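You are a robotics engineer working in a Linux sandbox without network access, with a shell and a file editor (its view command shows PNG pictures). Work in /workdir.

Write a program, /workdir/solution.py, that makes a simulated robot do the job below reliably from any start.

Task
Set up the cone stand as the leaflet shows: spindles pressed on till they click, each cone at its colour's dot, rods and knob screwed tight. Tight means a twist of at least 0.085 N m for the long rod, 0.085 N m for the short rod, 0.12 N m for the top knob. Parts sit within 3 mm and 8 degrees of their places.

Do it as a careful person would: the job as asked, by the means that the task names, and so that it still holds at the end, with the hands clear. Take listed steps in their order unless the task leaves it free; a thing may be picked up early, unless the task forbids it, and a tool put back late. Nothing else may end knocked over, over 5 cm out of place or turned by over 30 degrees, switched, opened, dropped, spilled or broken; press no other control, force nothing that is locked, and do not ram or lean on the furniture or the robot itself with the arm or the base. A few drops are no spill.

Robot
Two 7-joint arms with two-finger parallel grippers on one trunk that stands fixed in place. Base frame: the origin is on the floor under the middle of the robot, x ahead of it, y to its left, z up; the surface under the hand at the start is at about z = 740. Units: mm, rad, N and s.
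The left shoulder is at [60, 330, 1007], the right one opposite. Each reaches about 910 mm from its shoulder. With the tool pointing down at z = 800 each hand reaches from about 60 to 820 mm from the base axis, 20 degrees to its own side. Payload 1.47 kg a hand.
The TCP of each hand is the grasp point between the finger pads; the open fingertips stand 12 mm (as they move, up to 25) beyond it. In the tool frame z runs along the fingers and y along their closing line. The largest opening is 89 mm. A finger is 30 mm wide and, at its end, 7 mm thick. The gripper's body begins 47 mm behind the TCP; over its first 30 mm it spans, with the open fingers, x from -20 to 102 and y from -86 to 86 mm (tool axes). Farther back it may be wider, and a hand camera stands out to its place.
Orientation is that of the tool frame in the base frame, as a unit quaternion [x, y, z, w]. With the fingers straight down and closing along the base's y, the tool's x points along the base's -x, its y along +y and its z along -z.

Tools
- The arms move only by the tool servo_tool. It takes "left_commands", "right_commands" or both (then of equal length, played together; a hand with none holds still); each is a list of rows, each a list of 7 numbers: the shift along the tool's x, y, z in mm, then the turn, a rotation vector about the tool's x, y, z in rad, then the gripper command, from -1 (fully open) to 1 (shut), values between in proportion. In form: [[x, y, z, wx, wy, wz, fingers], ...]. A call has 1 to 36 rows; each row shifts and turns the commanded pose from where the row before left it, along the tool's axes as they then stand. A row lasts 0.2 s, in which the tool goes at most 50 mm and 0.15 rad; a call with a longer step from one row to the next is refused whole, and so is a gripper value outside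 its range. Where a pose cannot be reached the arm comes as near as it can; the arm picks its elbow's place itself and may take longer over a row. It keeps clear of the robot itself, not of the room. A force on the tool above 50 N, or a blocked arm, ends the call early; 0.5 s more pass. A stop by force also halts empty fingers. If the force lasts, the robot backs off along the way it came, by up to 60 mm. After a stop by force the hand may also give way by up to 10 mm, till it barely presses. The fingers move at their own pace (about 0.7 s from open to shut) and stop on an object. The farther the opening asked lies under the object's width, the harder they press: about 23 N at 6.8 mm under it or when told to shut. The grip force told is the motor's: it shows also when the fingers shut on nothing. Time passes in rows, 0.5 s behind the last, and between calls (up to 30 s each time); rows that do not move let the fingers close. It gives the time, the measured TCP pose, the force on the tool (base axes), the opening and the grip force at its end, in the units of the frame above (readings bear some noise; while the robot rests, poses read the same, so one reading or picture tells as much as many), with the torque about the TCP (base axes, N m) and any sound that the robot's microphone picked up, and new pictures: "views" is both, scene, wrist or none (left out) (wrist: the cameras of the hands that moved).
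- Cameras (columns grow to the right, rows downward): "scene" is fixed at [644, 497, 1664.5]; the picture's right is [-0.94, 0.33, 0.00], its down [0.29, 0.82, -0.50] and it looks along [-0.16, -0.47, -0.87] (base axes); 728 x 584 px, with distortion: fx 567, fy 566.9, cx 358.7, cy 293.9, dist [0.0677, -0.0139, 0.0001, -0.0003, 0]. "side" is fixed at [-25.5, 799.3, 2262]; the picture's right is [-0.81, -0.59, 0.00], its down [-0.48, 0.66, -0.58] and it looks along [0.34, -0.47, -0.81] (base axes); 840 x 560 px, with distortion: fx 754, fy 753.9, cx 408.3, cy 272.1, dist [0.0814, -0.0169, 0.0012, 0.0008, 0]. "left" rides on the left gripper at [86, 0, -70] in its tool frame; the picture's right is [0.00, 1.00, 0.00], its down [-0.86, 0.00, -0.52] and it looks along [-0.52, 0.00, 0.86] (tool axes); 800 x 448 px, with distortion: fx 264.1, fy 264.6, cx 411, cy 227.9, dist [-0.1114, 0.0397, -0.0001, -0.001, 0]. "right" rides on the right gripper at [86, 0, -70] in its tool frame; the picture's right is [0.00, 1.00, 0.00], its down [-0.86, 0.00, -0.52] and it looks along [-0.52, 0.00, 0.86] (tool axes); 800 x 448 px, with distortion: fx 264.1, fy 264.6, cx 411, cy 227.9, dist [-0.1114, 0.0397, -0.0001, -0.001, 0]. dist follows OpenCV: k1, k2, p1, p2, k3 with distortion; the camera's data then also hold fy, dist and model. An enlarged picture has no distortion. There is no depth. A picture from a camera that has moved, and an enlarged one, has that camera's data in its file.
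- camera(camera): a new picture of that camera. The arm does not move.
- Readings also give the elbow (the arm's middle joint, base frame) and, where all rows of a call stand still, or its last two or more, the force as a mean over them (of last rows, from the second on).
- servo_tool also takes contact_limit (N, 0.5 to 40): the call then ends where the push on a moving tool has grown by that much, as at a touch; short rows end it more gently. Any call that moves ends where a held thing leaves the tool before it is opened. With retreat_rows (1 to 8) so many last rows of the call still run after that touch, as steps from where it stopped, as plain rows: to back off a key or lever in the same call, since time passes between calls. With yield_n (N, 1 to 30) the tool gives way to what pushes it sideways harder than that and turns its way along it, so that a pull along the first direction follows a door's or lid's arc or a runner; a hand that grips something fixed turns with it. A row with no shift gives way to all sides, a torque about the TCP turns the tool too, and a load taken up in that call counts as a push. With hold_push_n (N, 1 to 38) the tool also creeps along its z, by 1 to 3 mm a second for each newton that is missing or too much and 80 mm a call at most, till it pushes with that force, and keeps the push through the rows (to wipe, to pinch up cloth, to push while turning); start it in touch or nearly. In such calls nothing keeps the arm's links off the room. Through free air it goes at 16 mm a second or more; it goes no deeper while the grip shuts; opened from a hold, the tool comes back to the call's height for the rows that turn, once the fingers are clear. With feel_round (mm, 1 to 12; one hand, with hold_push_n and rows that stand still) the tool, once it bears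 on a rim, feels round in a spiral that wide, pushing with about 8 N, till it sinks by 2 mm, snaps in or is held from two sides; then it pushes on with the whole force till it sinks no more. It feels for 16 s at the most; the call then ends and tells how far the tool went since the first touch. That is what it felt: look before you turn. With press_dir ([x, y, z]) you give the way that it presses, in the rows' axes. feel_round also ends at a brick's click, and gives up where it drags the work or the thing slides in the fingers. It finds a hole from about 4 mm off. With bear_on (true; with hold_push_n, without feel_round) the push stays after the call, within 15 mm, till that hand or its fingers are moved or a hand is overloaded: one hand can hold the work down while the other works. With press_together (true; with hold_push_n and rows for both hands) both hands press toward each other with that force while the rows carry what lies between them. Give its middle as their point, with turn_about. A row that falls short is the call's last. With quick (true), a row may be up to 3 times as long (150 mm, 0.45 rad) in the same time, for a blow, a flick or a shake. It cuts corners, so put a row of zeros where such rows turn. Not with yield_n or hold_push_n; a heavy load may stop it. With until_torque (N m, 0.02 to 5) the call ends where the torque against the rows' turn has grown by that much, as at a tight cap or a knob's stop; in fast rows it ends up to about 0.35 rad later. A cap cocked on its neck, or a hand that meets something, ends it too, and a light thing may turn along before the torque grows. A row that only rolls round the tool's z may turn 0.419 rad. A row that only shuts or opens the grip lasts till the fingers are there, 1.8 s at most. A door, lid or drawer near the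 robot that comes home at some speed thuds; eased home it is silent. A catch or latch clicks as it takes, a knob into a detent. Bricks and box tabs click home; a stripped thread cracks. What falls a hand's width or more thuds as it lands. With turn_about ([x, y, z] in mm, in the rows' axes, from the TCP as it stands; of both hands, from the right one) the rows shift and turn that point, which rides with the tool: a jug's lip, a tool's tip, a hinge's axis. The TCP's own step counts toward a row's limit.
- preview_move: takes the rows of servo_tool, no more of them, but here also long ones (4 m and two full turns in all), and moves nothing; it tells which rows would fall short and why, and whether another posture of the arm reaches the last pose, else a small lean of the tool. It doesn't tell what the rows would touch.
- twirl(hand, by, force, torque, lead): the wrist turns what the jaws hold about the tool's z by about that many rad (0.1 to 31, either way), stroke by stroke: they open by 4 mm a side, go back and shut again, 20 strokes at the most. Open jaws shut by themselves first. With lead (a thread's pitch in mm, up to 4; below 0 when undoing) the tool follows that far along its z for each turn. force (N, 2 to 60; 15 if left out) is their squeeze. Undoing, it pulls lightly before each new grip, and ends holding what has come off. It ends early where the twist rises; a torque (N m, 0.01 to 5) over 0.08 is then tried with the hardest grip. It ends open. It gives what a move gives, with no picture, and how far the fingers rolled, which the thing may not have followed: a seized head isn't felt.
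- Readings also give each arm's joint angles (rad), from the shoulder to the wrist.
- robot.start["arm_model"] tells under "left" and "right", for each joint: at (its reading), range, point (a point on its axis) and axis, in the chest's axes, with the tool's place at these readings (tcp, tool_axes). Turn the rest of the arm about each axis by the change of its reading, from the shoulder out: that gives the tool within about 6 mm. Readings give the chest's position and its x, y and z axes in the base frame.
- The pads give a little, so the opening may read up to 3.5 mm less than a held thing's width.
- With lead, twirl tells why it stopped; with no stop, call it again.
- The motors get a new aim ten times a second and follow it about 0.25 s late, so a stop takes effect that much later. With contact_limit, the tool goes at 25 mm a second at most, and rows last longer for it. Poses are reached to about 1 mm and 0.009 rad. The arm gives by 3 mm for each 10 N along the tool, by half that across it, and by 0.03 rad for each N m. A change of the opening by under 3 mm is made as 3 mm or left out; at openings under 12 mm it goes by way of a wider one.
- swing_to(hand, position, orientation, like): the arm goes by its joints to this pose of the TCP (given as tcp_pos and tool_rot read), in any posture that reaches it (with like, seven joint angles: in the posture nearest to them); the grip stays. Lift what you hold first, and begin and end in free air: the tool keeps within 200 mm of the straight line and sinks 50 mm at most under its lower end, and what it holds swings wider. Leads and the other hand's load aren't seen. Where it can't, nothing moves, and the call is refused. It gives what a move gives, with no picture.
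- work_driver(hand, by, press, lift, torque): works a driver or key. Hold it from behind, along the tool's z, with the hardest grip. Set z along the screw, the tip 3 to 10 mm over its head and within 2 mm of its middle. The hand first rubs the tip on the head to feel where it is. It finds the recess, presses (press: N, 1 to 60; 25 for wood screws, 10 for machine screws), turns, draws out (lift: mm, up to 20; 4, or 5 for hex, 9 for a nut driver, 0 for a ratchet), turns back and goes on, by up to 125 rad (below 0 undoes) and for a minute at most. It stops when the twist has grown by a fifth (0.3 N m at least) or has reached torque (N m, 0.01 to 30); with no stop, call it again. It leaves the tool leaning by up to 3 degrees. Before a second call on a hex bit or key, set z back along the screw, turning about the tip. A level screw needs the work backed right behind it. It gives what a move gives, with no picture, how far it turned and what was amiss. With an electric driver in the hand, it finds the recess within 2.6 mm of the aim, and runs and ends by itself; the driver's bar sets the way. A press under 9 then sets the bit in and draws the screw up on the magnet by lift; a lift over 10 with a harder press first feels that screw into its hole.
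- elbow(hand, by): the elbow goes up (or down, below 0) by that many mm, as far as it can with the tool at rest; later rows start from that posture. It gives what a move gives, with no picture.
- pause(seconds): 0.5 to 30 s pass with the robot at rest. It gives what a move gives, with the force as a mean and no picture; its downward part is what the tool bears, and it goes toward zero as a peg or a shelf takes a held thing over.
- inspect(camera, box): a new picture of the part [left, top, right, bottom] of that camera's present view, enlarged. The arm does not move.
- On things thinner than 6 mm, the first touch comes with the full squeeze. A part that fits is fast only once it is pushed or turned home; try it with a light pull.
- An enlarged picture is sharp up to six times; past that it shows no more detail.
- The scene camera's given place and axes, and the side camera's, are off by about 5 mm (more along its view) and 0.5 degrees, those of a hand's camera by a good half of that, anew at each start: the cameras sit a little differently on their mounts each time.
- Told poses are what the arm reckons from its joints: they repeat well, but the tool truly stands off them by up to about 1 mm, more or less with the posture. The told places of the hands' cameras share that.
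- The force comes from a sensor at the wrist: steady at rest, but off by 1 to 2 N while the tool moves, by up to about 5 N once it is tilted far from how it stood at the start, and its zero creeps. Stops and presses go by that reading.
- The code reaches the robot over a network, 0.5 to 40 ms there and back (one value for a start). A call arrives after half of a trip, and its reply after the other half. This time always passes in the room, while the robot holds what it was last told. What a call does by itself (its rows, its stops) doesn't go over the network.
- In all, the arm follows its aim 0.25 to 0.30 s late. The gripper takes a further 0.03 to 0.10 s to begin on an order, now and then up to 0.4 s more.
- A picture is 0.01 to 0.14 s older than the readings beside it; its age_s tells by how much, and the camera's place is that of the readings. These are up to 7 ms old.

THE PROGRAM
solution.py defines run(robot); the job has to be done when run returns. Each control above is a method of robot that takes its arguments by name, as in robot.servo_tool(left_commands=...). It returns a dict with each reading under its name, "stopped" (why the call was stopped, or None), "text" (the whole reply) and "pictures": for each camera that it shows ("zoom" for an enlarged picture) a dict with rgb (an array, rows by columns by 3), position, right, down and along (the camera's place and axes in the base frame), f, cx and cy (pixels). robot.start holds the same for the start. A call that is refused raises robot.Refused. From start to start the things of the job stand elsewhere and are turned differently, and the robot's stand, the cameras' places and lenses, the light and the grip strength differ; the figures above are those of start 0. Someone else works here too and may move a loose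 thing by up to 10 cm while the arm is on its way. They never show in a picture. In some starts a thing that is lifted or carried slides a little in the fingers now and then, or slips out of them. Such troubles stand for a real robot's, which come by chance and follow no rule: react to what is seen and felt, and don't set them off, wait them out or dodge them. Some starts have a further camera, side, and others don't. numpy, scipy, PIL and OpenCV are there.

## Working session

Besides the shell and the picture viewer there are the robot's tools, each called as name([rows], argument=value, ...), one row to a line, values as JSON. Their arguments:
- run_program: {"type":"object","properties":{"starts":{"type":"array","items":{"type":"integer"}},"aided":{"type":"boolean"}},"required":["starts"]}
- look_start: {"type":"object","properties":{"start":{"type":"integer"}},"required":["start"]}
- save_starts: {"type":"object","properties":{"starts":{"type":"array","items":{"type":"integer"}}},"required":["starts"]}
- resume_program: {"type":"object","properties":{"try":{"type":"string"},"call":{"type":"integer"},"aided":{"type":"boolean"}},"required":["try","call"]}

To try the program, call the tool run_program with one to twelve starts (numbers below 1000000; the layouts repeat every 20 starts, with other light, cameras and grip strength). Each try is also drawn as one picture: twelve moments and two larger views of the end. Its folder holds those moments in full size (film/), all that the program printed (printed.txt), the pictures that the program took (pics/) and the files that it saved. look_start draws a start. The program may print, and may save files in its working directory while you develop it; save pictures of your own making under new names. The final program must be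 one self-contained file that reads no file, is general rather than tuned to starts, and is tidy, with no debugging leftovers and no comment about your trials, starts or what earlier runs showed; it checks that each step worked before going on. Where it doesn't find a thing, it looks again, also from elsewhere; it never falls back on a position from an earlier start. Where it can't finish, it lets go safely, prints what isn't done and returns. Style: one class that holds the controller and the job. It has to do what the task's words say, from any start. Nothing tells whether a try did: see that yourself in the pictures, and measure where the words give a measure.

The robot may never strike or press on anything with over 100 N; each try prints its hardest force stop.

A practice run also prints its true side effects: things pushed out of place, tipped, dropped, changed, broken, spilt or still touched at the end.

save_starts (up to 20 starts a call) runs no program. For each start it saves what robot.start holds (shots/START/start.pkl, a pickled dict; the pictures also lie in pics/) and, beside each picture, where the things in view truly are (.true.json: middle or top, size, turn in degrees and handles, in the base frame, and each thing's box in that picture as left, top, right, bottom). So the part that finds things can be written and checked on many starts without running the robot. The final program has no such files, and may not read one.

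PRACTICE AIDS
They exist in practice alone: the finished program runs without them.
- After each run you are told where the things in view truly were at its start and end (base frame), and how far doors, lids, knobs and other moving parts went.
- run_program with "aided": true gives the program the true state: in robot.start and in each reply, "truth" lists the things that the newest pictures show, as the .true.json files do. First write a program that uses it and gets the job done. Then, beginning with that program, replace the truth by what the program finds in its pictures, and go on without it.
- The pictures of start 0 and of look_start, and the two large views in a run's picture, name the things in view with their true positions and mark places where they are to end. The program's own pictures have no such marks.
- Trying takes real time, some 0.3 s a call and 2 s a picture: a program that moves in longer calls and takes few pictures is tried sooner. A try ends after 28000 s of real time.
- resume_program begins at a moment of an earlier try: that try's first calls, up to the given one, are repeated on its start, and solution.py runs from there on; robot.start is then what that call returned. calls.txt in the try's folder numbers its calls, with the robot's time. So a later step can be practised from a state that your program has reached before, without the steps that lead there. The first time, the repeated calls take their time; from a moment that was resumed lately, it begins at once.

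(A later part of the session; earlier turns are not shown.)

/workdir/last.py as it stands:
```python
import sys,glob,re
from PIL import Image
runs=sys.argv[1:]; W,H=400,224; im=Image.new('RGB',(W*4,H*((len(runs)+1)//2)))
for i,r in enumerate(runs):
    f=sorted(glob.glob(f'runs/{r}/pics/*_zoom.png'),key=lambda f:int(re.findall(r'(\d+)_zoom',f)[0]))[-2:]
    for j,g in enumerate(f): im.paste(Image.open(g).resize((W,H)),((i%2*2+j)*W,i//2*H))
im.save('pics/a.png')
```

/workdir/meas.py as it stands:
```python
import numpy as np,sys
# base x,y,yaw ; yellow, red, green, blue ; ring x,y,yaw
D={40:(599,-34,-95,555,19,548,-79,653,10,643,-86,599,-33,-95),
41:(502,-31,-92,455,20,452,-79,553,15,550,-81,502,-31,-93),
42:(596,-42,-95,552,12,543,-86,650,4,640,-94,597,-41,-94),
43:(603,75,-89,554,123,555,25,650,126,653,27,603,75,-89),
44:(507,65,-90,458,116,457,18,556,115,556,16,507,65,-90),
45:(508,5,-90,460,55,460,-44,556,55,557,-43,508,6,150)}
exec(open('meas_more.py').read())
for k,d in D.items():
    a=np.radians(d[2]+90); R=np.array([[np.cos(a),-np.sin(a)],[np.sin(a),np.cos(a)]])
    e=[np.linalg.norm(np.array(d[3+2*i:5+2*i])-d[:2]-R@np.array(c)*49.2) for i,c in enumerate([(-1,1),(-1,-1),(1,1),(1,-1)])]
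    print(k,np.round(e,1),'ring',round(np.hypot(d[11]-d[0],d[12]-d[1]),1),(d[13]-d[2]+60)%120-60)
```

run_program(starts=[86,87,88,89,90,91,92])

```text
start 86: the program ran to its end; ended at 1558 s after 1130 calls; force stops 0; side effects: none; picture: runs/061_start86/film.png
truly, at the start (base frame, mm): cone stand base middle [606.0, -35.0, 752.0], turned -87.0 degrees; cone pad middle [455.0, 362.0, 750.0], turned -90.0 degrees; cone holder middle [535.0, 362.0, 763.0], turned -90.0 degrees; yellow thread cone middle [700.0, -362.0, 787.0], turned -101.0 degrees; cone pad middle [455.0, 284.0, 750.0], turned -90.0 degrees; cone holder middle [534.0, 261.0, 763.0], turned 42.0 degrees; red thread cone middle [601.0, -199.0, 793.0], turned -89.0 degrees; cone pad middle [455.0, 206.0, 750.0], turned -90.0 degrees; cone holder middle [535.0, 206.0, 763.0], turned -90.0 degrees; green thread cone middle [606.0, -432.0, 793.0], turned -89.0 degrees; cone pad middle [455.0, 128.0, 750.0], turned -90.0 degrees; cone holder middle [535.0, 128.0, 763.0], turned -90.0 degrees; blue thread cone middle [697.0, -273.0, 787.0], turned -51.0 degrees; thread guide ring middle [447.0, -397.0, 755.0], turned -39.0 degrees; cone spindle middle [574.0, 370.0, 752.0], turned 30.0 degrees; cone spindle middle [590.0, 309.0, 752.0], turned -84.0 degrees
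truly, at the end (base frame, mm): cone stand base middle [606.0, -35.0, 752.0], turned -87.0 degrees; cone pad middle [555.0, 10.0, 758.0], turned 161.0 degrees; cone holder middle [653.0, 16.0, 783.0], turned -118.0 degrees; yellow thread cone middle [555.0, 10.0, 810.0], turned -112.0 degrees; cone pad middle [652.0, 16.0, 758.0], turned -120.0 degrees; cone holder middle [555.0, 10.0, 783.0], turned 22.0 degrees; red thread cone middle [560.0, -87.0, 810.0], turned -89.0 degrees; cone pad middle [659.0, -82.0, 758.0], turned -69.0 degrees; cone holder middle [560.0, -87.0, 783.0], turned -82.0 degrees; green thread cone middle [654.0, 15.0, 810.0], turned -147.0 degrees; cone pad middle [560.0, -87.0, 758.0], turned -150.0 degrees; cone holder middle [659.0, -81.0, 783.0], turned -108.0 degrees; blue thread cone middle [659.0, -81.0, 810.0], turned 19.0 degrees; thread guide ring middle [607.0, -35.0, 920.0], turned 33.0 degrees; cone spindle middle [555.0, 11.0, 783.0], turned 133.0 degrees; cone spindle middle [658.0, -82.0, 783.0], turned 100.0 degrees
The cone stand is set up.

start 87: the program ran to its end; ended at 1491 s after 1035 calls; force stops 0; side effects: none; picture: runs/061_start87/film.png
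truly, at the start (base frame, mm): cone stand base middle [607.0, -135.0, 752.0], turned -90.0 degrees; cone pad middle [450.0, 272.0, 750.0], turned -93.0 degrees; cone holder middle [530.0, 268.0, 763.0], turned -93.0 degrees; yellow thread cone middle [730.0, -431.0, 787.0], turned -12.0 degrees; cone pad middle [447.0, 194.0, 750.0], turned -93.0 degrees; cone holder middle [691.0, 224.0, 757.0], turned -24.0 degrees; red thread cone middle [706.0, -300.0, 787.0], turned 178.0 degrees; cone pad middle [443.0, 116.0, 750.0], turned -93.0 degrees; cone holder middle [697.0, 157.0, 757.0], turned -166.0 degrees; green thread cone middle [612.0, -530.0, 793.0], turned -90.0 degrees; cone pad middle [439.0, 38.0, 750.0], turned -93.0 degrees; cone holder middle [519.0, 34.0, 763.0], turned -93.0 degrees; blue thread cone middle [621.0, -350.0, 793.0], turned -10.0 degrees; thread guide ring middle [467.0, -482.0, 755.0], turned -90.0 degrees; cone spindle middle [600.0, 265.0, 775.0], turned -93.0 degrees; cone spindle middle [577.0, 209.0, 752.0], turned 111.0 degrees
truly, at the end (base frame, mm): cone stand base middle [607.0, -136.0, 752.0], turned -91.0 degrees; cone pad middle [558.0, -87.0, 758.0], turned -43.0 degrees; cone holder middle [559.0, -87.0, 783.0], turned -122.0 degrees; yellow thread cone middle [559.0, -87.0, 810.0], turned -13.0 degrees; cone pad middle [656.0, -88.0, 758.0], turned -74.0 degrees; cone holder middle [656.0, -88.0, 783.0], turned -51.0 degrees; red thread cone middle [558.0, -185.0, 810.0], turned -173.0 degrees; cone pad middle [656.0, -186.0, 758.0], turned -84.0 degrees; cone holder middle [558.0, -185.0, 783.0], turned 163.0 degrees; green thread cone middle [657.0, -89.0, 810.0], turned -171.0 degrees; cone pad middle [558.0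, -184.0, 758.0], turned -164.0 degrees; cone holder middle [655.0, -186.0, 783.0], turned -129.0 degrees; blue thread cone middle [655.0, -185.0, 810.0], turned 89.0 degrees; thread guide ring middle [608.0, -136.0, 920.0], turned -90.0 degrees; cone spindle middle [558.0, -185.0, 783.0], turned -94.0 degrees; cone spindle middle [657.0, -88.0, 783.0], turned 98.0 degrees
The cone stand is set up.

start 88: the program ran to its end; ended at 1521 s after 1103 calls; force stops 0; side effects: none; picture: runs/061_start88/film.png
truly, at the start (base frame, mm): cone stand base middle [596.0, -135.0, 752.0], turned -89.0 degrees; cone pad middle [444.0, 278.0, 750.0], turned -96.0 degrees; cone holder middle [551.0, 259.0, 763.0], turned 102.0 degrees; yellow thread cone middle [618.0, -463.0, 793.0], turned -83.0 degrees; cone pad middle [436.0, 200.0, 750.0], turned -96.0 degrees; cone holder middle [694.0, 240.0, 757.0], turned -78.0 degrees; red thread cone middle [600.0, -308.0, 793.0], turned -83.0 degrees; cone pad middle [427.0, 123.0, 750.0], turned -96.0 degrees; cone holder middle [587.0, 180.0, 763.0], turned -171.0 degrees; green thread cone middle [627.0, -541.0, 793.0], turned -83.0 degrees; cone pad middle [419.0, 45.0, 750.0], turned -96.0 degrees; cone holder middle [516.0, 19.0, 763.0], turned 45.0 degrees; blue thread cone middle [609.0, -386.0, 793.0], turned -83.0 degrees; thread guide ring middle [478.0, -511.0, 755.0], turned -83.0 degrees; cone spindle middle [613.0, 260.0, 752.0], turned -161.0 degrees; cone spindle middle [514.0, 189.0, 752.0], turned 165.0 degrees
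truly, at the end (base frame, mm): cone stand base middle [596.0, -135.0, 752.0], turned -89.0 degrees; cone pad middle [547.0, -86.0, 758.0], turned -6.0 degrees; cone holder middle [547.0, -87.0, 783.0], turned 72.0 degrees; yellow thread cone middle [546.0, -86.0, 810.0], turned -83.0 degrees; cone pad middle [644.0, -86.0, 758.0], turned -77.0 degrees; cone holder middle [548.0, -184.0, 783.0], turned -122.0 degrees; red thread cone middle [548.0, -185.0, 810.0], turned -73.0 degrees; cone pad middle [646.0, -183.0, 758.0], turned -87.0 degrees; cone holder middle [645.0, -85.0, 783.0], turned 167.0 degrees; green thread cone middle [645.0, -87.0, 810.0], turned -163.0 degrees; cone pad middle [548.0, -184.0, 758.0], turned -156.0 degrees; cone holder middle [646.0, -183.0, 783.0], turned 18.0 degrees; blue thread cone middle [647.0, -183.0, 810.0], turned 26.0 degrees; thread guide ring middle [596.0, -135.0, 920.0], turned -91.0 degrees; cone spindle middle [547.0, -184.0, 783.0], turned 173.0 degrees; cone spindle middle [645.0, -183.0, 783.0], turned 87.0 degrees
The cone stand is set up.

start 89: the program ran to its end; ended at 2122 s after 1627 calls; force stops 0; side effects: none; picture: runs/061_start89/film.png
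truly, at the start (base frame, mm): cone stand base middle [507.0, 15.0, 752.0], turned -90.0 degrees; cone pad middle [355.0, 412.0, 750.0], turned -90.0 degrees; cone holder middle [435.0, 412.0, 763.0], turned -90.0 degrees; yellow thread cone middle [492.0, -311.0, 793.0], turned -85.0 degrees; cone pad middle [355.0, 334.0, 750.0], turned -90.0 degrees; cone holder middle [435.0, 334.0, 763.0], turned -90.0 degrees; red thread cone middle [597.0, -137.0, 787.0], turned -106.0 degrees; cone pad middle [355.0, 256.0, 750.0], turned -90.0 degrees; cone holder middle [602.0, 269.0, 757.0], turned -106.0 degrees; green thread cone middle [500.0, -388.0, 793.0], turned -85.0 degrees; cone pad middle [355.0, 178.0, 750.0], turned -90.0 degrees; cone holder middle [449.0, 218.0, 763.0], turned -141.0 degrees; blue thread cone middle [485.0, -233.0, 793.0], turned -85.0 degrees; thread guide ring middle [351.0, -355.0, 755.0], turned -85.0 degrees; cone spindle middle [495.0, 419.0, 752.0], turned 104.0 degrees; cone spindle middle [485.0, 372.0, 752.0], turned 157.0 degrees
truly, at the end (base frame, mm): cone stand base middle [506.0, 15.0, 752.0], turned -90.0 degrees; cone pad middle [457.0, 65.0, 758.0], turned -120.0 degrees; cone holder middle [457.0, -34.0, 783.0], turned -147.0 degrees; yellow thread cone middle [459.0, 63.0, 810.0], turned -90.0 degrees; cone pad middle [556.0, 65.0, 758.0], turned -120.0 degrees; cone holder middle [458.0, 64.0, 783.0], turned -120.0 degrees; red thread cone middle [457.0, -35.0, 810.0], turned -117.0 degrees; cone pad middle [556.0, -33.0, 758.0], turned -130.0 degrees; cone holder middle [555.0, 64.0, 783.0], turned -145.0 degrees; green thread cone middle [554.0, 64.0, 810.0], turned -175.0 degrees; cone pad middle [458.0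, -34.0, 758.0], turned -140.0 degrees; cone holder middle [555.0, -33.0, 783.0], turned -163.0 degrees; blue thread cone middle [555.0, -32.0, 810.0], turned 5.0 degrees; thread guide ring middle [507.0, 15.0, 920.0], turned -91.0 degrees; cone spindle middle [458.0, -34.0, 783.0], turned 145.0 degrees; cone spindle middle [555.0, 64.0, 783.0], turned -37.0 degrees
Trouble: the spindle slipped out of the fingers.
Trouble: the spindle slipped out of the fingers.
Trouble: the pad isn't where it was.
The cone stand is set up.

start 90: the program ran to its end; ended at 1900 s after 1422 calls; force stops 0; side effects: none; picture: runs/061_start90/film.png
truly, at the start (base frame, mm): cone stand base middle [560.0, 10.0, 752.0], turned -97.0 degrees; cone pad middle [405.0, 412.0, 750.0], turned -90.0 degrees; cone holder middle [553.0, 424.0, 763.0], turned -45.0 degrees; yellow thread cone middle [735.0, -309.0, 787.0], turned 84.0 degrees; cone pad middle [405.0, 334.0, 750.0], turned -90.0 degrees; cone holder middle [572.0, 366.0, 763.0], turned -103.0 degrees; red thread cone middle [529.0, -177.0, 793.0], turned -93.0 degrees; cone pad middle [405.0, 256.0, 750.0], turned -90.0 degrees; cone holder middle [647.0, 356.0, 757.0], turned -61.0 degrees; green thread cone middle [516.0, -411.0, 793.0], turned -93.0 degrees; cone pad middle [405.0, 178.0, 750.0], turned -90.0 degrees; cone holder middle [485.0, 178.0, 763.0], turned -90.0 degrees; blue thread cone middle [627.0, -203.0, 787.0], turned -114.0 degrees; thread guide ring middle [373.0, -356.0, 755.0], turned -93.0 degrees; cone spindle middle [691.0, 420.0, 746.0], turned 123.0 degrees; cone spindle middle [670.0, 279.0, 746.0], turned 13.0 degrees
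truly, at the end (base frame, mm): cone stand base middle [560.0, 11.0, 752.0], turned -97.0 degrees; cone pad middle [517.0, 66.0, 758.0], turned 150.0 degrees; cone holder middle [506.0, -32.0, 783.0], turned -93.0 degrees; yellow thread cone middle [517.0, 66.0, 810.0], turned 65.0 degrees; cone pad middle [614.0, 54.0, 758.0], turned -106.0 degrees; cone holder middle [615.0, 54.0, 783.0], turned -110.0 degrees; red thread cone middle [506.0, -32.0, 810.0], turned -113.0 degrees; cone pad middle [603.0, -44.0, 758.0], turned -120.0 degrees; cone holder middle [517.0, 66.0, 783.0], turned -91.0 degrees; green thread cone middle [615.0, 54.0, 810.0], turned 77.0 degrees; cone pad middle [506.0, -32.0, 758.0], turned -150.0 degrees; cone holder middle [603.0, -44.0, 783.0], turned -109.0 degrees; blue thread cone middle [603.0, -43.0, 810.0], turned -54.0 degrees; thread guide ring middle [560.0, 10.0, 920.0], turned -98.0 degrees; cone spindle middle [505.0, -32.0, 783.0], turned 110.0 degrees; cone spindle middle [615.0, 53.0, 783.0], turned 119.0 degrees
Trouble: the fingers missed the pad.
Trouble: the long rod slid in the fingers.
The cone stand is set up.

start 91: the program ran to its end; ended at 1865 s after 1380 calls; force stops 0; side effects: none; picture: runs/061_start91/film.png
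truly, at the start (base frame, mm): cone stand base middle [507.0, -35.0, 752.0], turned -90.0 degrees; cone pad middle [355.0, 362.0, 750.0], turned -90.0 degrees; cone holder middle [440.0, 350.0, 763.0], turned -5.0 degrees; yellow thread cone middle [477.0, -359.0, 793.0], turned -94.0 degrees; cone pad middle [355.0, 284.0, 750.0], turned -90.0 degrees; cone holder middle [589.0, 303.0, 757.0], turned -172.0 degrees; red thread cone middle [599.0, -192.0, 787.0], turned 64.0 degrees; cone pad middle [355.0, 206.0, 750.0], turned -90.0 degrees; cone holder middle [465.0, 214.0, 763.0], turned 175.0 degrees; green thread cone middle [471.0, -437.0, 793.0], turned -94.0 degrees; cone pad middle [355.0, 128.0, 750.0], turned -90.0 degrees; cone holder middle [435.0, 128.0, 763.0], turned -90.0 degrees; blue thread cone middle [483.0, -281.0, 793.0], turned -94.0 degrees; thread guide ring middle [330.0, -379.0, 755.0], turned -94.0 degrees; cone spindle middle [505.0, 362.0, 775.0], turned -90.0 degrees; cone spindle middle [497.0, 255.0, 752.0], turned -36.0 degrees
truly, at the end (base frame, mm): cone stand base middle [507.0, -35.0, 752.0], turned -90.0 degrees; cone pad middle [458.0, 15.0, 758.0], turned 140.0 degrees; cone holder middle [458.0, -83.0, 783.0], turned -58.0 degrees; yellow thread cone middle [459.0, 15.0, 810.0], turned 97.0 degrees; cone pad middle [556.0, 15.0, 758.0], turned -120.0 degrees; cone holder middle [556.0, -83.0, 783.0], turned 148.0 degrees; red thread cone middle [458.0, -82.0, 810.0], turned 64.0 degrees; cone pad middle [556.0, -83.0, 758.0], turned -59.0 degrees; cone holder middle [458.0, 15.0, 783.0], turned 147.0 degrees; green thread cone middle [557.0, 14.0, 810.0], turned 178.0 degrees; cone pad middle [458.0, -84.0, 758.0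], turned -150.0 degrees; cone holder middle [557.0, 14.0, 783.0], turned -109.0 degrees; blue thread cone middle [556.0, -84.0, 810.0], turned -5.0 degrees; thread guide ring middle [507.0, -34.0, 920.0], turned -91.0 degrees; cone spindle middle [556.0, -84.0, 783.0], turned -131.0 degrees; cone spindle middle [458.0, -84.0, 783.0], turned 117.0 degrees
Trouble: the holder isn't where it was.
Trouble: the cone slipped out of the fingers.
The cone stand is set up.

start 92: the program ran to its end; ended at 1480 s after 1073 calls; force stops 0; side effects: none; picture: runs/061_start92/film.png
truly, at the start (base frame, mm): cone stand base middle [659.0, -87.0, 752.0], turned -93.0 degrees; cone pad middle [494.0, 309.0, 750.0], turned -88.0 degrees; cone holder middle [574.0, 312.0, 763.0], turned -88.0 degrees; yellow thread cone middle [797.0, -404.0, 787.0], turned 168.0 degrees; cone pad middle [497.0, 231.0, 750.0], turned -88.0 degrees; cone holder middle [743.0, 264.0, 757.0], turned 70.0 degrees; red thread cone middle [629.0, -251.0, 793.0], turned 36.0 degrees; cone pad middle [499.0, 153.0, 750.0], turned -88.0 degrees; cone holder middle [568.0, 264.0, 763.0], turned 95.0 degrees; green thread cone middle [656.0, -497.0, 793.0], turned -92.0 degrees; cone pad middle [501.0, 75.0, 750.0], turned -88.0 degrees; cone holder middle [604.0, 88.0, 763.0], turned 46.0 degrees; blue thread cone middle [728.0, -313.0, 787.0], turned 133.0 degrees; thread guide ring middle [513.0, -445.0, 755.0], turned -92.0 degrees; cone spindle middle [644.0, 314.0, 775.0], turned -88.0 degrees; cone spindle middle [741.0, 178.0, 746.0], turned -19.0 degrees
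truly, at the end (base frame, mm): cone stand base middle [658.0, -87.0, 752.0], turned -93.0 degrees; cone pad middle [612.0, -35.0, 758.0], turned -27.0 degrees; cone holder middle [612.0, -35.0, 783.0], turned -119.0 degrees; yellow thread cone middle [611.0, -34.0, 810.0], turned -162.0 degrees; cone pad middle [710.0, -40.0, 758.0], turned -68.0 degrees; cone holder middle [710.0, -40.0, 783.0], turned 11.0 degrees; red thread cone middle [607.0, -133.0, 810.0], turned 36.0 degrees; cone pad middle [705.0, -138.0, 758.0], turned -68.0 degrees; cone holder middle [607.0, -133.0, 783.0], turned -5.0 degrees; green thread cone middle [710.0, -40.0, 810.0], turned -172.0 degrees; cone pad middle [607.0, -132.0, 758.0], turned -158.0 degrees; cone holder middle [705.0, -138.0, 783.0], turned 26.0 degrees; blue thread cone middle [706.0, -137.0, 810.0], turned -126.0 degrees; thread guide ring middle [659.0, -87.0, 920.0], turned -93.0 degrees; cone spindle middle [710.0, -40.0, 783.0], turned -138.0 degrees; cone spindle middle [705.0, -138.0, 783.0], turned 98.0 degrees
The cone stand is set up.
```

```bash
cd /workdir && cat > meas_more.py <<'E'
D={86:(606,-35,-87, 555,10, 560,-87, 654,15, 659,-81, 607,-35,33),
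87:(607,-136,-91, 559,-87, 558,-185, 657,-89, 655,-185, 608,-136,-90),
88:(596,-135,-89, 546,-86, 548,-185, 645,-87, 647,-183, 596,-135,-91),
89:(506,15,-90, 459,63, 457,-35, 554,64, 555,-32, 507,15,-91),
90:(560,11,-97, 517,66, 506,-32, 615,54, 603,-43, 560,10,-98),
91:(507,-35,-90, 459,15, 458,-82, 557,14, 556,-84, 507,-34,-91),
92:(658,-87,-93, 611,-34, 607,-133, 710,-40, 706,-137, 659,-87,-93)}
E
python meas.py | tail -7; R="061_start86 061_start87 061_start88 061_start89 061_start90 061_start91 061_start92"; OMP_NUM_THREADS=1 python fine.py $R | cut -c1-40; python last.py $R; md5sum solution.py
```

```text
86 [1.7 0.6 2.2 1.4] ring 1.0 0
87 [1.1 1.2 1.3 1.1] ring 1.0 1
88 [0.7 0.3 2.2 1. ] ring 0.0 -2
89 [2.5 0.8 1.2 2.2] ring 1.0 -1
90 [0.2 0.8 0.2 0.8] ring 1.0 -1
91 [1.4 2.2 0.8 0.3] ring 1.0 -1
92 [1.4 0.9 0.5 2.2] ring 1.0 0
061_start86 G Y R B [2.2 0.8 0.3 0.6] [[
061_start87 G Y R B [1.4 0.3 0.2 0.9] [[
061_start88 G Y R B [1.6 0.1 0.6 1.6] [[
061_start89 G Y R B [2.  1.7 0.9 1.1] [[
061_start90 G Y R B [1.8 1.1 0.9 1.3] [[
061_start91 G Y R B [0.8 0.8 0.8 0.6] [[
061_start92 G Y R B [0.4 1.4 0.4 1.1] [[
2e1c7addb6cc5b71ba7824560f054778  solution.py
```

View /workdir/pics/a.png

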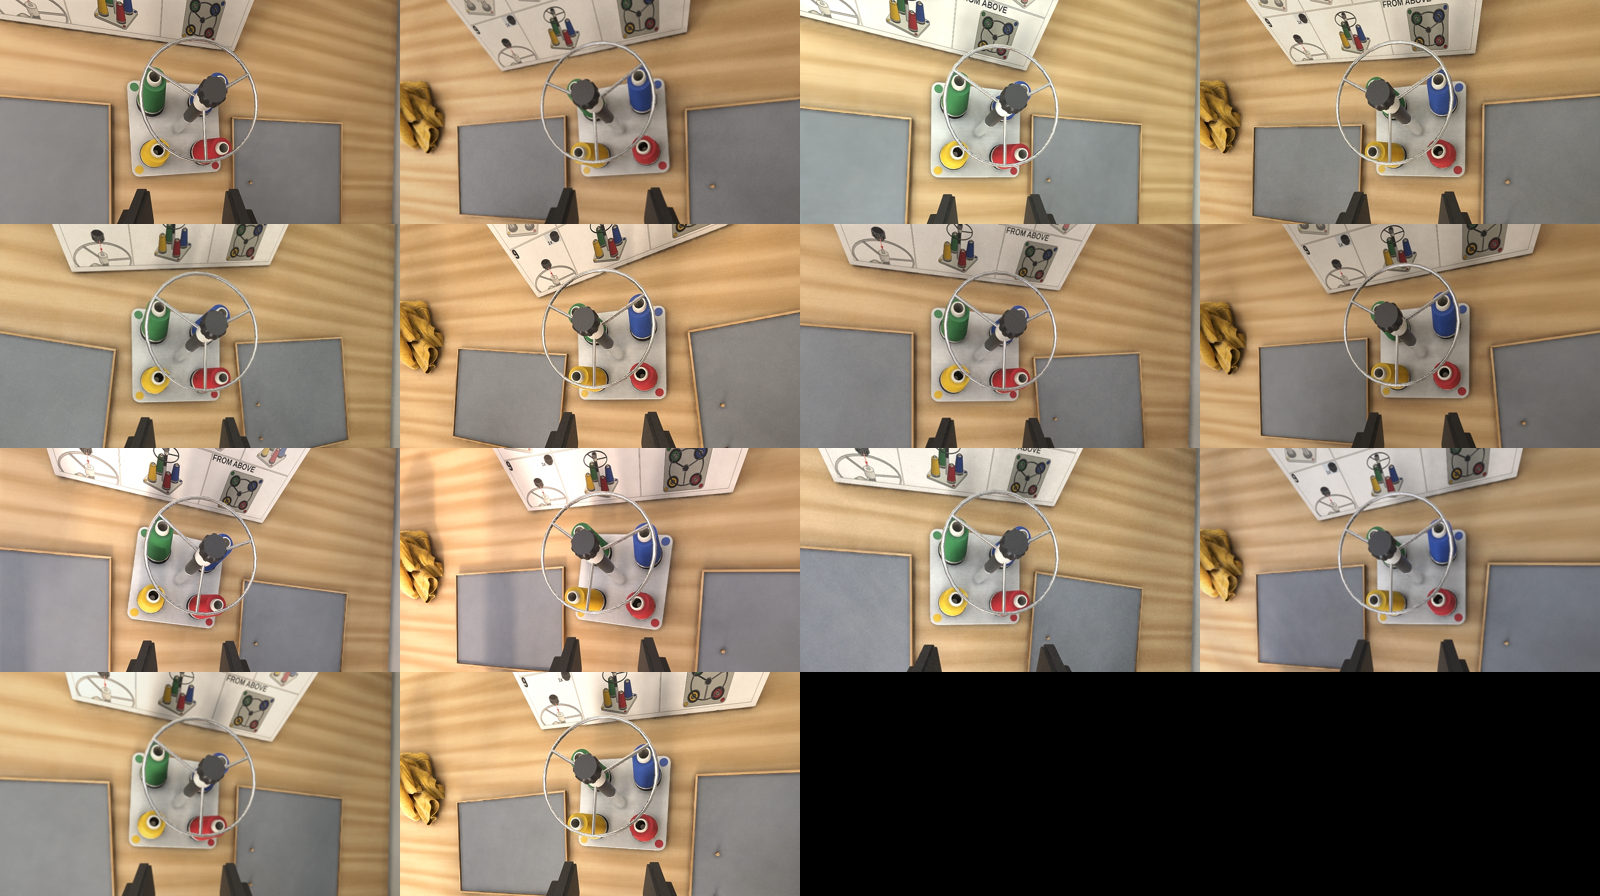

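```bash
cd /workdir && md5sum solution.py sol_060.py && wc -l solution.py && python -c "import ast;t=ast.parse(open('solution.py').read());print([ (type(n).__name__, getattr(n,'name',None)) for n in t.body if isinstance(n,(ast.ClassDef,ast.FunctionDef))])" && grep -nE "open\(|imread|imwrite|np\.load|np\.save|pickle|truth|aided|start [0-9]|trial|debug" solution.py; grep -n "^import\|^from" solution.py; ls -t | head -30
```

```text
2e1c7addb6cc5b71ba7824560f054778  solution.py
2e1c7addb6cc5b71ba7824560f054778  sol_060.py
2064 solution.py
[('FunctionDef', 'unit'), ('FunctionDef', 'turn'), ('FunctionDef', 'turn_vector'), ('FunctionDef', 'swing'), ('FunctionDef', 'frame_about'), ('FunctionDef', 'heading'), ('FunctionDef', 'bearing'), ('FunctionDef', 'angle'), ('FunctionDef', 'apart'), ('FunctionDef', 'wrapped'), ('FunctionDef', 'build_shape'), ('FunctionDef', 'radius_at'), ('FunctionDef', 'part'), ('FunctionDef', 'moved'), ('FunctionDef', 'carried'), ('FunctionDef', 'point_on'), ('FunctionDef', 'middle'), ('FunctionDef', 'on_plate'), ('FunctionDef', 'parts_on'), ('FunctionDef', 'distance_to'), ('FunctionDef', 'unhidden'), ('FunctionDef', 'circle'), ('FunctionDef', 'plate_contour'), ('FunctionDef', 'rim_of'), ('FunctionDef', 'contour'), ('FunctionDef', 'make_view'), ('FunctionDef', 'project'), ('FunctionDef', 'in_sight'), ('FunctionDef', 'sample'), ('FunctionDef', 'colour_at'), ('FunctionDef', 'colour_name'), ('FunctionDef', 'evened'), ('FunctionDef', 'edge_strengths'), ('FunctionDef', 'edge_maps'), ('FunctionDef', 'image_normals'), ('FunctionDef', 'match'), ('FunctionDef', 'grid'), ('FunctionDef', 'edge_offsets'), ('FunctionDef', 'refine'), ('FunctionDef', 'support'), ('FunctionDef', 'best_fit'), ('FunctionDef', 'search_plate'), ('FunctionDef', 'seen_dots'), ('FunctionDef',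 'mounting_error'), ('FunctionDef', 'sees'), ('FunctionDef', 'shade'), ('FunctionDef', 'top_view'), ('FunctionDef', 'regions'), ('FunctionDef', 'within'), ('FunctionDef', 'inside'), ('FunctionDef', 'find_trays_and_leaflet'), ('FunctionDef', 'easel_points'), ('FunctionDef', 'resting_poses'), ('FunctionDef', 'skin'), ('FunctionDef', 'looks_right'), ('FunctionDef', 'rating'), ('FunctionDef', 'busy'), ('FunctionDef', 'candidates'), ('FunctionDef', 'tilted'), ('FunctionDef', 'stacked'), ('FunctionDef', 'settle'), ('FunctionDef', 'has_slid'), ('FunctionDef', 'overlap'), ('FunctionDef', 'floor_at'), ('FunctionDef', 'height_play'), ('FunctionDef', 'wires_of'), ('FunctionDef', 'surface'), ('FunctionDef', 'blot_out'), ('FunctionDef', 'without_lines'), ('FunctionDef', 'floor_cells'), ('FunctionDef', 'admit'), ('FunctionDef', 'is_plausible'), ('FunctionDef', 'find_parts'), ('FunctionDef', 'shoulder'), ('FunctionDef', 'tool_down'), ('FunctionDef', 'tip_length'), ('FunctionDef', 'neutral_frame'), ('FunctionDef', 'roll_of'), ('FunctionDef', 'spare_reach'), ('FunctionDef', 'posture'), ('FunctionDef', 'wrist_locks'), ('FunctionDef', 'gripper_boxes'), ('FunctionDef', 'box_corners'), ('FunctionDef', 'hand_surface'), ('FunctionDef', 'clearance'), ('FunctionDef', 'strain'), ('FunctionDef', 'squeeze'), ('FunctionDef', 'stop_pose'), ('FunctionDef', 'stops_along'), ('FunctionDef', 'raised'), ('FunctionDef', 'routes'), ('FunctionDef', 'vantage'), ('FunctionDef', 'grasp'), ('FunctionDef', 'top_grasp'), ('FunctionDef', 'foot_grasp'), ('FunctionDef', 'leaves_top_free'), ('FunctionDef', 'side_grasp'), ('FunctionDef', 'pinches'), ('FunctionDef', 'grasp_styles'), ('FunctionDef', 'approach'), ('FunctionDef', 'hover_over'), ('FunctionDef', 'hold_of'), ('FunctionDef', 'upright_pose'), ('FunctionDef', 'sighting_pose'),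 ('FunctionDef', 'entry_of'), ('ClassDef', 'Mishap'), ('ClassDef', 'ConeStand'), ('FunctionDef', 'run')]
6:from functools import lru_cache, partial
7:from itertools import permutations, product
8:from types import SimpleNamespace as Record
10:import cv2
11:import numpy as np
12:from numpy.linalg import norm, solve, svd
13:from scipy.ndimage import gaussian_filter1d
14:from scipy.optimize import least_squares
15:from scipy.spatial.transform import Rotation
meas_more.py
runs
src_060
sol_060.py
__pycache__
solution.py
x9.py
t37.py
t36.py
x8.py
o0.txt
x7.py
o1.txt
t35.py
t34.py
t33.py
t32.py
t31.py
x6.py
src_048
sol_048.py
x5.py
t30.py
fails2.pkl
fails1.pkl
t29.py
w77.pkl
t28.py
src_046
sol_046.py
```

```bash
cd /workdir && sed -n 1,80p solution.py && echo ... && tail -90 solution.py; cat meas_more.py | tail -30; cat last.py; cat fine.py | head -60
```

```text
"""Sets up the thread cone stand: spindles, pads, holders, rods, cones, guide ring and knob.

Lengths are in mm and angles in rad, in the robot's base frame unless said otherwise.
A round part's pose is the middle of its foot and the direction of its axis.
"""
from functools import lru_cache, partial
from itertools import permutations, product
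from types import SimpleNamespace as Record

import cv2
import numpy as np
from numpy.linalg import norm, solve, svd
from scipy.ndimage import gaussian_filter1d
from scipy.optimize import least_squares
from scipy.spatial.transform import Rotation

UP = np.array([0.0, 0.0, 1.0])
DEG = np.pi / 180
THIRD = 2 * np.pi / 3
WHOLE = (-np.inf, np.inf)
PLUMB, STANDING = np.cos(6 * DEG), np.cos(37 * DEG)

# ---------------------------------------------------------------- the kit

PLATE_HALF, PLATE_THICK = 90.0, 14.0
STUD_OFFSET, DOT_OFFSET, DOT_RADIUS = 49.2, 77.2, 7.8
CORNERS = np.array([[1.0, 1, 0], [-1, 1, 0], [-1, -1, 0], [1, -1, 0]])
COLOURS = ("green", "yellow", "red", "blue")
TRAY_FLOOR, TRAY_RIM, RIM_WIDTH = 6.0, 10.5, 4.0
TRAY_HALVES = ((115.5, 153.5), (135.5, 153.5))
RING_RADIUS, RING_WIRE = 68.4, 1.6
EASEL_SLOPE, EASEL_HEIGHT = 2.1, 320.0

# Profiles as (radius, height, edge that shows from every side), from the foot's axis round to the top's.
PROFILES = {
    "stud": [(9, 0, 0), (3, 0, 1), (3, 6.9, 0), (1.9, 8, 1), (0, 8, 0)],
    "centre stud": [(9, 0, 0), (3, 0, 1), (3, 8.9, 0), (1.9, 10, 1), (0, 10, 0)],
    "spindle": [(3.1, 8, 0), (3.1, 0.8, 1), (3.9, 0, 0), (7.3, 0, 0), (8, 0.7, 1), (8, 11.3, 1), (7.3, 12, 0),
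                (4, 12, 0), (4, 56.5, 0), (2.7, 58, 1), (0, 58, 0)],
    "pad": [(8.7, 4, 0), (8.7, 0, 0), (25.2, 0, 0), (26, 0.8, 0), (26, 8.2, 0), (25.2, 9, 0), (8.9, 9, 1), (8.7, 4, 0)],
    "holder": [(4.4, 20, 0), (4.4, 0, 1), (16.7, 0, 0), (12.7, 34, 0), (4.4, 34, 1), (4.4, 20, 0)],
    "long rod": [(3, 8, 0), (3, 0, 1), (8.4, 0, 0), (9, 0.6, 0), (9, 94.5, 1), (8.5, 95, 0), (3, 95, 0),
                 (3, 103.8, 0), (1.9, 105, 0), (0, 105, 0)],
    "short rod": [(3, 8, 0), (3, 0, 0), (8.4, 0, 0), (9, 0.6, 0), (9, 62.2, 0), (8.5, 62.8, 0), (3, 62.8, 1),
                  (3, 87.8, 0), (1.9, 89, 1), (0, 89, 0)],
    "cone": [(20, 20, 0), (23, 0, 1), (25, 0, 0), (25, 3, 0), (24.6, 4.6, 1), (17, 85.7, 0), (10.5, 85.7, 1),
             (9.3, 94, 0), (7.9, 94, 1), (7.9, 80, 0)],
    "ring": [(3.4, 9, 0), (3.4, 0, 1), (10.4, 0, 0), (11, 0.6, 0), (11, 17.4, 1), (10.4, 18, 0),
             (4.2, 18, 1), (3.4, 17, 0)],
    "knob": [(3, 5, 0), (3, 0, 1), (9.3, 0, 0), (10, 0.7, 0), (10, 4, 0), (14, 6.2, 0), (14, 15.8, 0), (12.1, 18, 1),
             (0, 18, 0)],
}
# The slopes (degrees) of a lying part's axis.
LYING_SLOPES = {"spindle": (-4,), "pad": (0,), "holder": (-7,), "long rod": (0,), "short rod": (0,), "cone": (-5,),
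                "knob": (0, 18, 36)}
# How light a part may look, as a share of the plate's white.
LIGHTNESS = {"spindle": (0.15, 1.5), "pad": (0, 0.45), "holder": (0.4, 2), "long rod": (0.15, 1.5),
             "short rod": (0, 0.4), "ring": (0.3, 2), "knob": (0, 0.4)}
# The rating from which a part counts as surely found. The parts that are easiest to tell are looked for first.
SURE = {"cone": 0.7, "ring": 0.7, "pad": 0.7, "holder": 0.66, "short rod": 0.66, "knob": 0.68, "long rod": 0.58,
        "spindle": 0.55}


# ---------------------------------------------------------------- geometry

def unit(v):
    return v / norm(v, axis=-1, keepdims=True)


def turn(vector):
    return Rotation.from_rotvec(np.array(vector, float)).as_matrix()


def turn_vector(matrix):
    return Rotation.from_matrix(matrix).as_rotvec()


def swing(a, b):
    """The least turn that takes direction a to direction b."""
    cross = np.cross(a, b)
...
            self.fasten(plan.hand, step, self.in_hand(plan.hand).foot)
        elif not home:
            hand = self.fetch(step)
            if hand is None:
                return
            (self.fasten if fastened else self.leave_seated)(hand, step, self.slip_on(hand, step))
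        self.world.loose = [thing for thing in self.world.loose if thing is not resting]
        self.world.plate.parts += (step,)
        self.clicked = False

    def empty_hands(self):
        for hand in SIDES:
            if self.holds[hand]:
                self.put_down(hand)

    def recover(self, step):
        """Empties the hands and takes a fresh look at everything. Gives the step's part if it is on its seat."""
        self.empty_hands()
        self.world.loose.append(self.seated(step, self.seat_of(step)))
        self.find_plate("right")
        resting = self.find_on_seat(step)
        self.survey(step.kind, resting)
        return resting

    # ------------------------------------------------------------ the job

    def list_steps(self, colours):
        """The parts in the leaflet's order, each at its place on the plate; the farthest corners come first."""
        corners = sorted(zip(CORNERS, colours), key=lambda pair: -on_plate(self.world.plate, pair[0]) @ [1, -0.3, 0])
        front = unit(sum(corner for corner, colour in corners if colour in ("yellow", "red")))
        steps = []
        for kind, fit in FITS.items():
            if kind in AT_CORNERS:
                steps += [part(kind, corner * STUD_OFFSET + UP * fit.seat, name=f"{kind} for the {colour} corner",
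                               colour=colour if kind == "cone" else None) for corner, colour in corners]
            else:
                steps.append(part(kind, UP * fit.seat, name=kind, spoke=front * (kind == "ring")))
        return steps

    def get_ready(self):
        self.find_plate("left")
        self.steps = self.list_steps(self.dot_colours(self.calibrate("left") + self.calibrate("right")))
        self.survey()

    def work(self):
        """Goes through the steps; after a mishap it looks afresh and tries the step again."""
        mishaps, unsure = [], False
        for _ in range(70):
            step = self.to_do()[0] if self.steps else None
            try:
                if step is None:
                    self.get_ready()
                else:
                    self.fit(step, self.recover(step) if unsure else None)
                unsure = False
            except (Mishap, self.robot.Refused, ValueError) as mishap:
                print(f"Trouble: {mishap}.")
                mishaps.append(step)
                unsure = True
            if sum(other is step for other in mishaps) == 10 or (self.steps and not self.to_do()):
                break

    def check_stand(self):
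        """Looks once more at a finished stand; outer parts that don't show at their places count as not done."""
        if not self.steps or self.to_do():
            return
        self.find_plate("right")
        plate, views = self.world.plate, []
        centre = plate.foot + 90 * UP
        for hand, side in SIDES.items():
            self.go_to_see(hand, centre, centre + [-70, 70 * side, 270])
            views.append(self.look(hand, stacked(centre + 100 * CORNERS, (-90, 90)), 0))
        outer = [thing for thing in parts_on(plate) if thing.kind in ("cone", "ring", "knob")]
        fits = [(thing, settle(views, thing, 0)) for thing in outer]
        wrong = [thing.name for thing, seen in fits if seen.score < 0.45 or norm(seen.foot - thing.foot) > 4]
        plate.parts = tuple(step for step in plate.parts if step.name not in wrong)

    def run(self):
        self.work()
        for action in (self.empty_hands, self.check_stand, partial(self.park, "left"), partial(self.park, "right")):
            try:
                action()
            except (Mishap, self.robot.Refused) as mishap:
                print(f"Trouble: {mishap}.")
        undone = [step.name for step in self.to_do()] if self.steps else ["the whole job"]
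        print(f"Not done: {', '.join(undone)}." if undone else "The cone stand is set up.")


def run(robot):
    ConeStand(robot).run()
D={86:(606,-35,-87, 555,10, 560,-87, 654,15, 659,-81, 607,-35,33),
87:(607,-136,-91, 559,-87, 558,-185, 657,-89, 655,-185, 608,-136,-90),
88:(596,-135,-89, 546,-86, 548,-185, 645,-87, 647,-183, 596,-135,-91),
89:(506,15,-90, 459,63, 457,-35, 554,64, 555,-32, 507,15,-91),
90:(560,11,-97, 517,66, 506,-32, 615,54, 603,-43, 560,10,-98),
91:(507,-35,-90, 459,15, 458,-82, 557,14, 556,-84, 507,-34,-91),
92:(658,-87,-93, 611,-34, 607,-133, 710,-40, 706,-137, 659,-87,-93)}
import sys,glob,re
from PIL import Image
runs=sys.argv[1:]; W,H=400,224; im=Image.new('RGB',(W*4,H*((len(runs)+1)//2)))
for i,r in enumerate(runs):
    f=sorted(glob.glob(f'runs/{r}/pics/*_zoom.png'),key=lambda f:int(re.findall(r'(\d+)_zoom',f)[0]))[-2:]
    for j,g in enumerate(f): im.paste(Image.open(g).resize((W,H)),((i%2*2+j)*W,i//2*H))
im.save('pics/a.png')
"""fine.py runs...: cone offsets from the plate's dots, in the closing pictures"""
import sys,glob,re,json,numpy as np
from PIL import Image
import sol_036 as S
def load(f):
    d=json.load(open(f[:-3]+'json')); d['rgb']=np.array(Image.open(f).convert('RGB')); return d
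def view(p,fix):
    v=S.make_view(p,fix); v.white=np.full(3,220.); return v
for run in sys.argv[1:]:
    F=sorted(glob.glob(f'runs/{run}/pics/*_zoom.png'),key=lambda f:int(re.findall(r'(\d+)_zoom',f)[0]))
    v=view(load(F[0]),np.zeros(6)); p0=S.part('plate',[560,0,754],yaw=0.)
    p=S.search_plate(v,p0,260,np.arange(-45,45,5)*S.DEG); ray=p.foot-v.eye; p=S.moved(p,foot=p.foot+ray/ray[2]*(754-p.foot[2]))
    fl,p,e1=S.mounting_error([view(load(f),np.zeros(6)) for f in F[1:7]],p)
    fr,p,e2=S.mounting_error([view(load(f),np.zeros(6)) for f in F[7:13]],p)
    res=[]
    for f,fix in zip(F[-3:],(fr,fl,fr)):
        v=view(load(f),fix); q=S.search_plate(v,p,8,np.array([-2,0,2])*S.DEG); q=S.moved(q,foot=np.r_[(q.foot+(q.foot-v.eye)/(q.foot-v.eye)[2]*(p.foot[2]-q.foot[2]))[:2],p.foot[2]])
        dots=S.seen_dots(v,q)
        if len(dots)<2: res.append(np.full((4,2),np.nan)); continue
        A=S.CORNERS[list(dots),:2]*S.DOT_OFFSET; B=np.array([d.foot[:2] for d in dots.values()])
        a=(A-A.mean(0))@[1,1j]; b=(B-B.mean(0))@[1,1j]; yaw=np.angle((b*a.conj()).sum()); c=B.mean(0)@[1,1j]-np.exp(1j*yaw)*(A.mean(0)@[1,1j])
        q=S.moved(q,foot=np.array([c.real,c.imag,p.foot[2]]),yaw=yaw); r=[]
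        for k in S.CORNERS:
            t=S.part('cone',S.on_plate(q,k*S.STUD_OFFSET+9*S.UP),cover=[S.part('knob',q.foot+175.8*S.UP),S.part('short rod',q.foot+95*S.UP),S.part('long rod',q.foot)]); s=S.settle([v],t,0)
            r.append((s.foot-t.foot)[:2] if s.score>0.6 else [np.nan]*2)
        res.append(r)
    res=np.array(res); m=np.nanmean(res,0)
    print(run,'G Y R B',np.linalg.norm(m,axis=1).round(1),m.round(1).tolist(),'spread',np.nanmax(abs(res-m)).round(1),'n',np.isfinite(res[...,0]).sum(0),flush=True)
```

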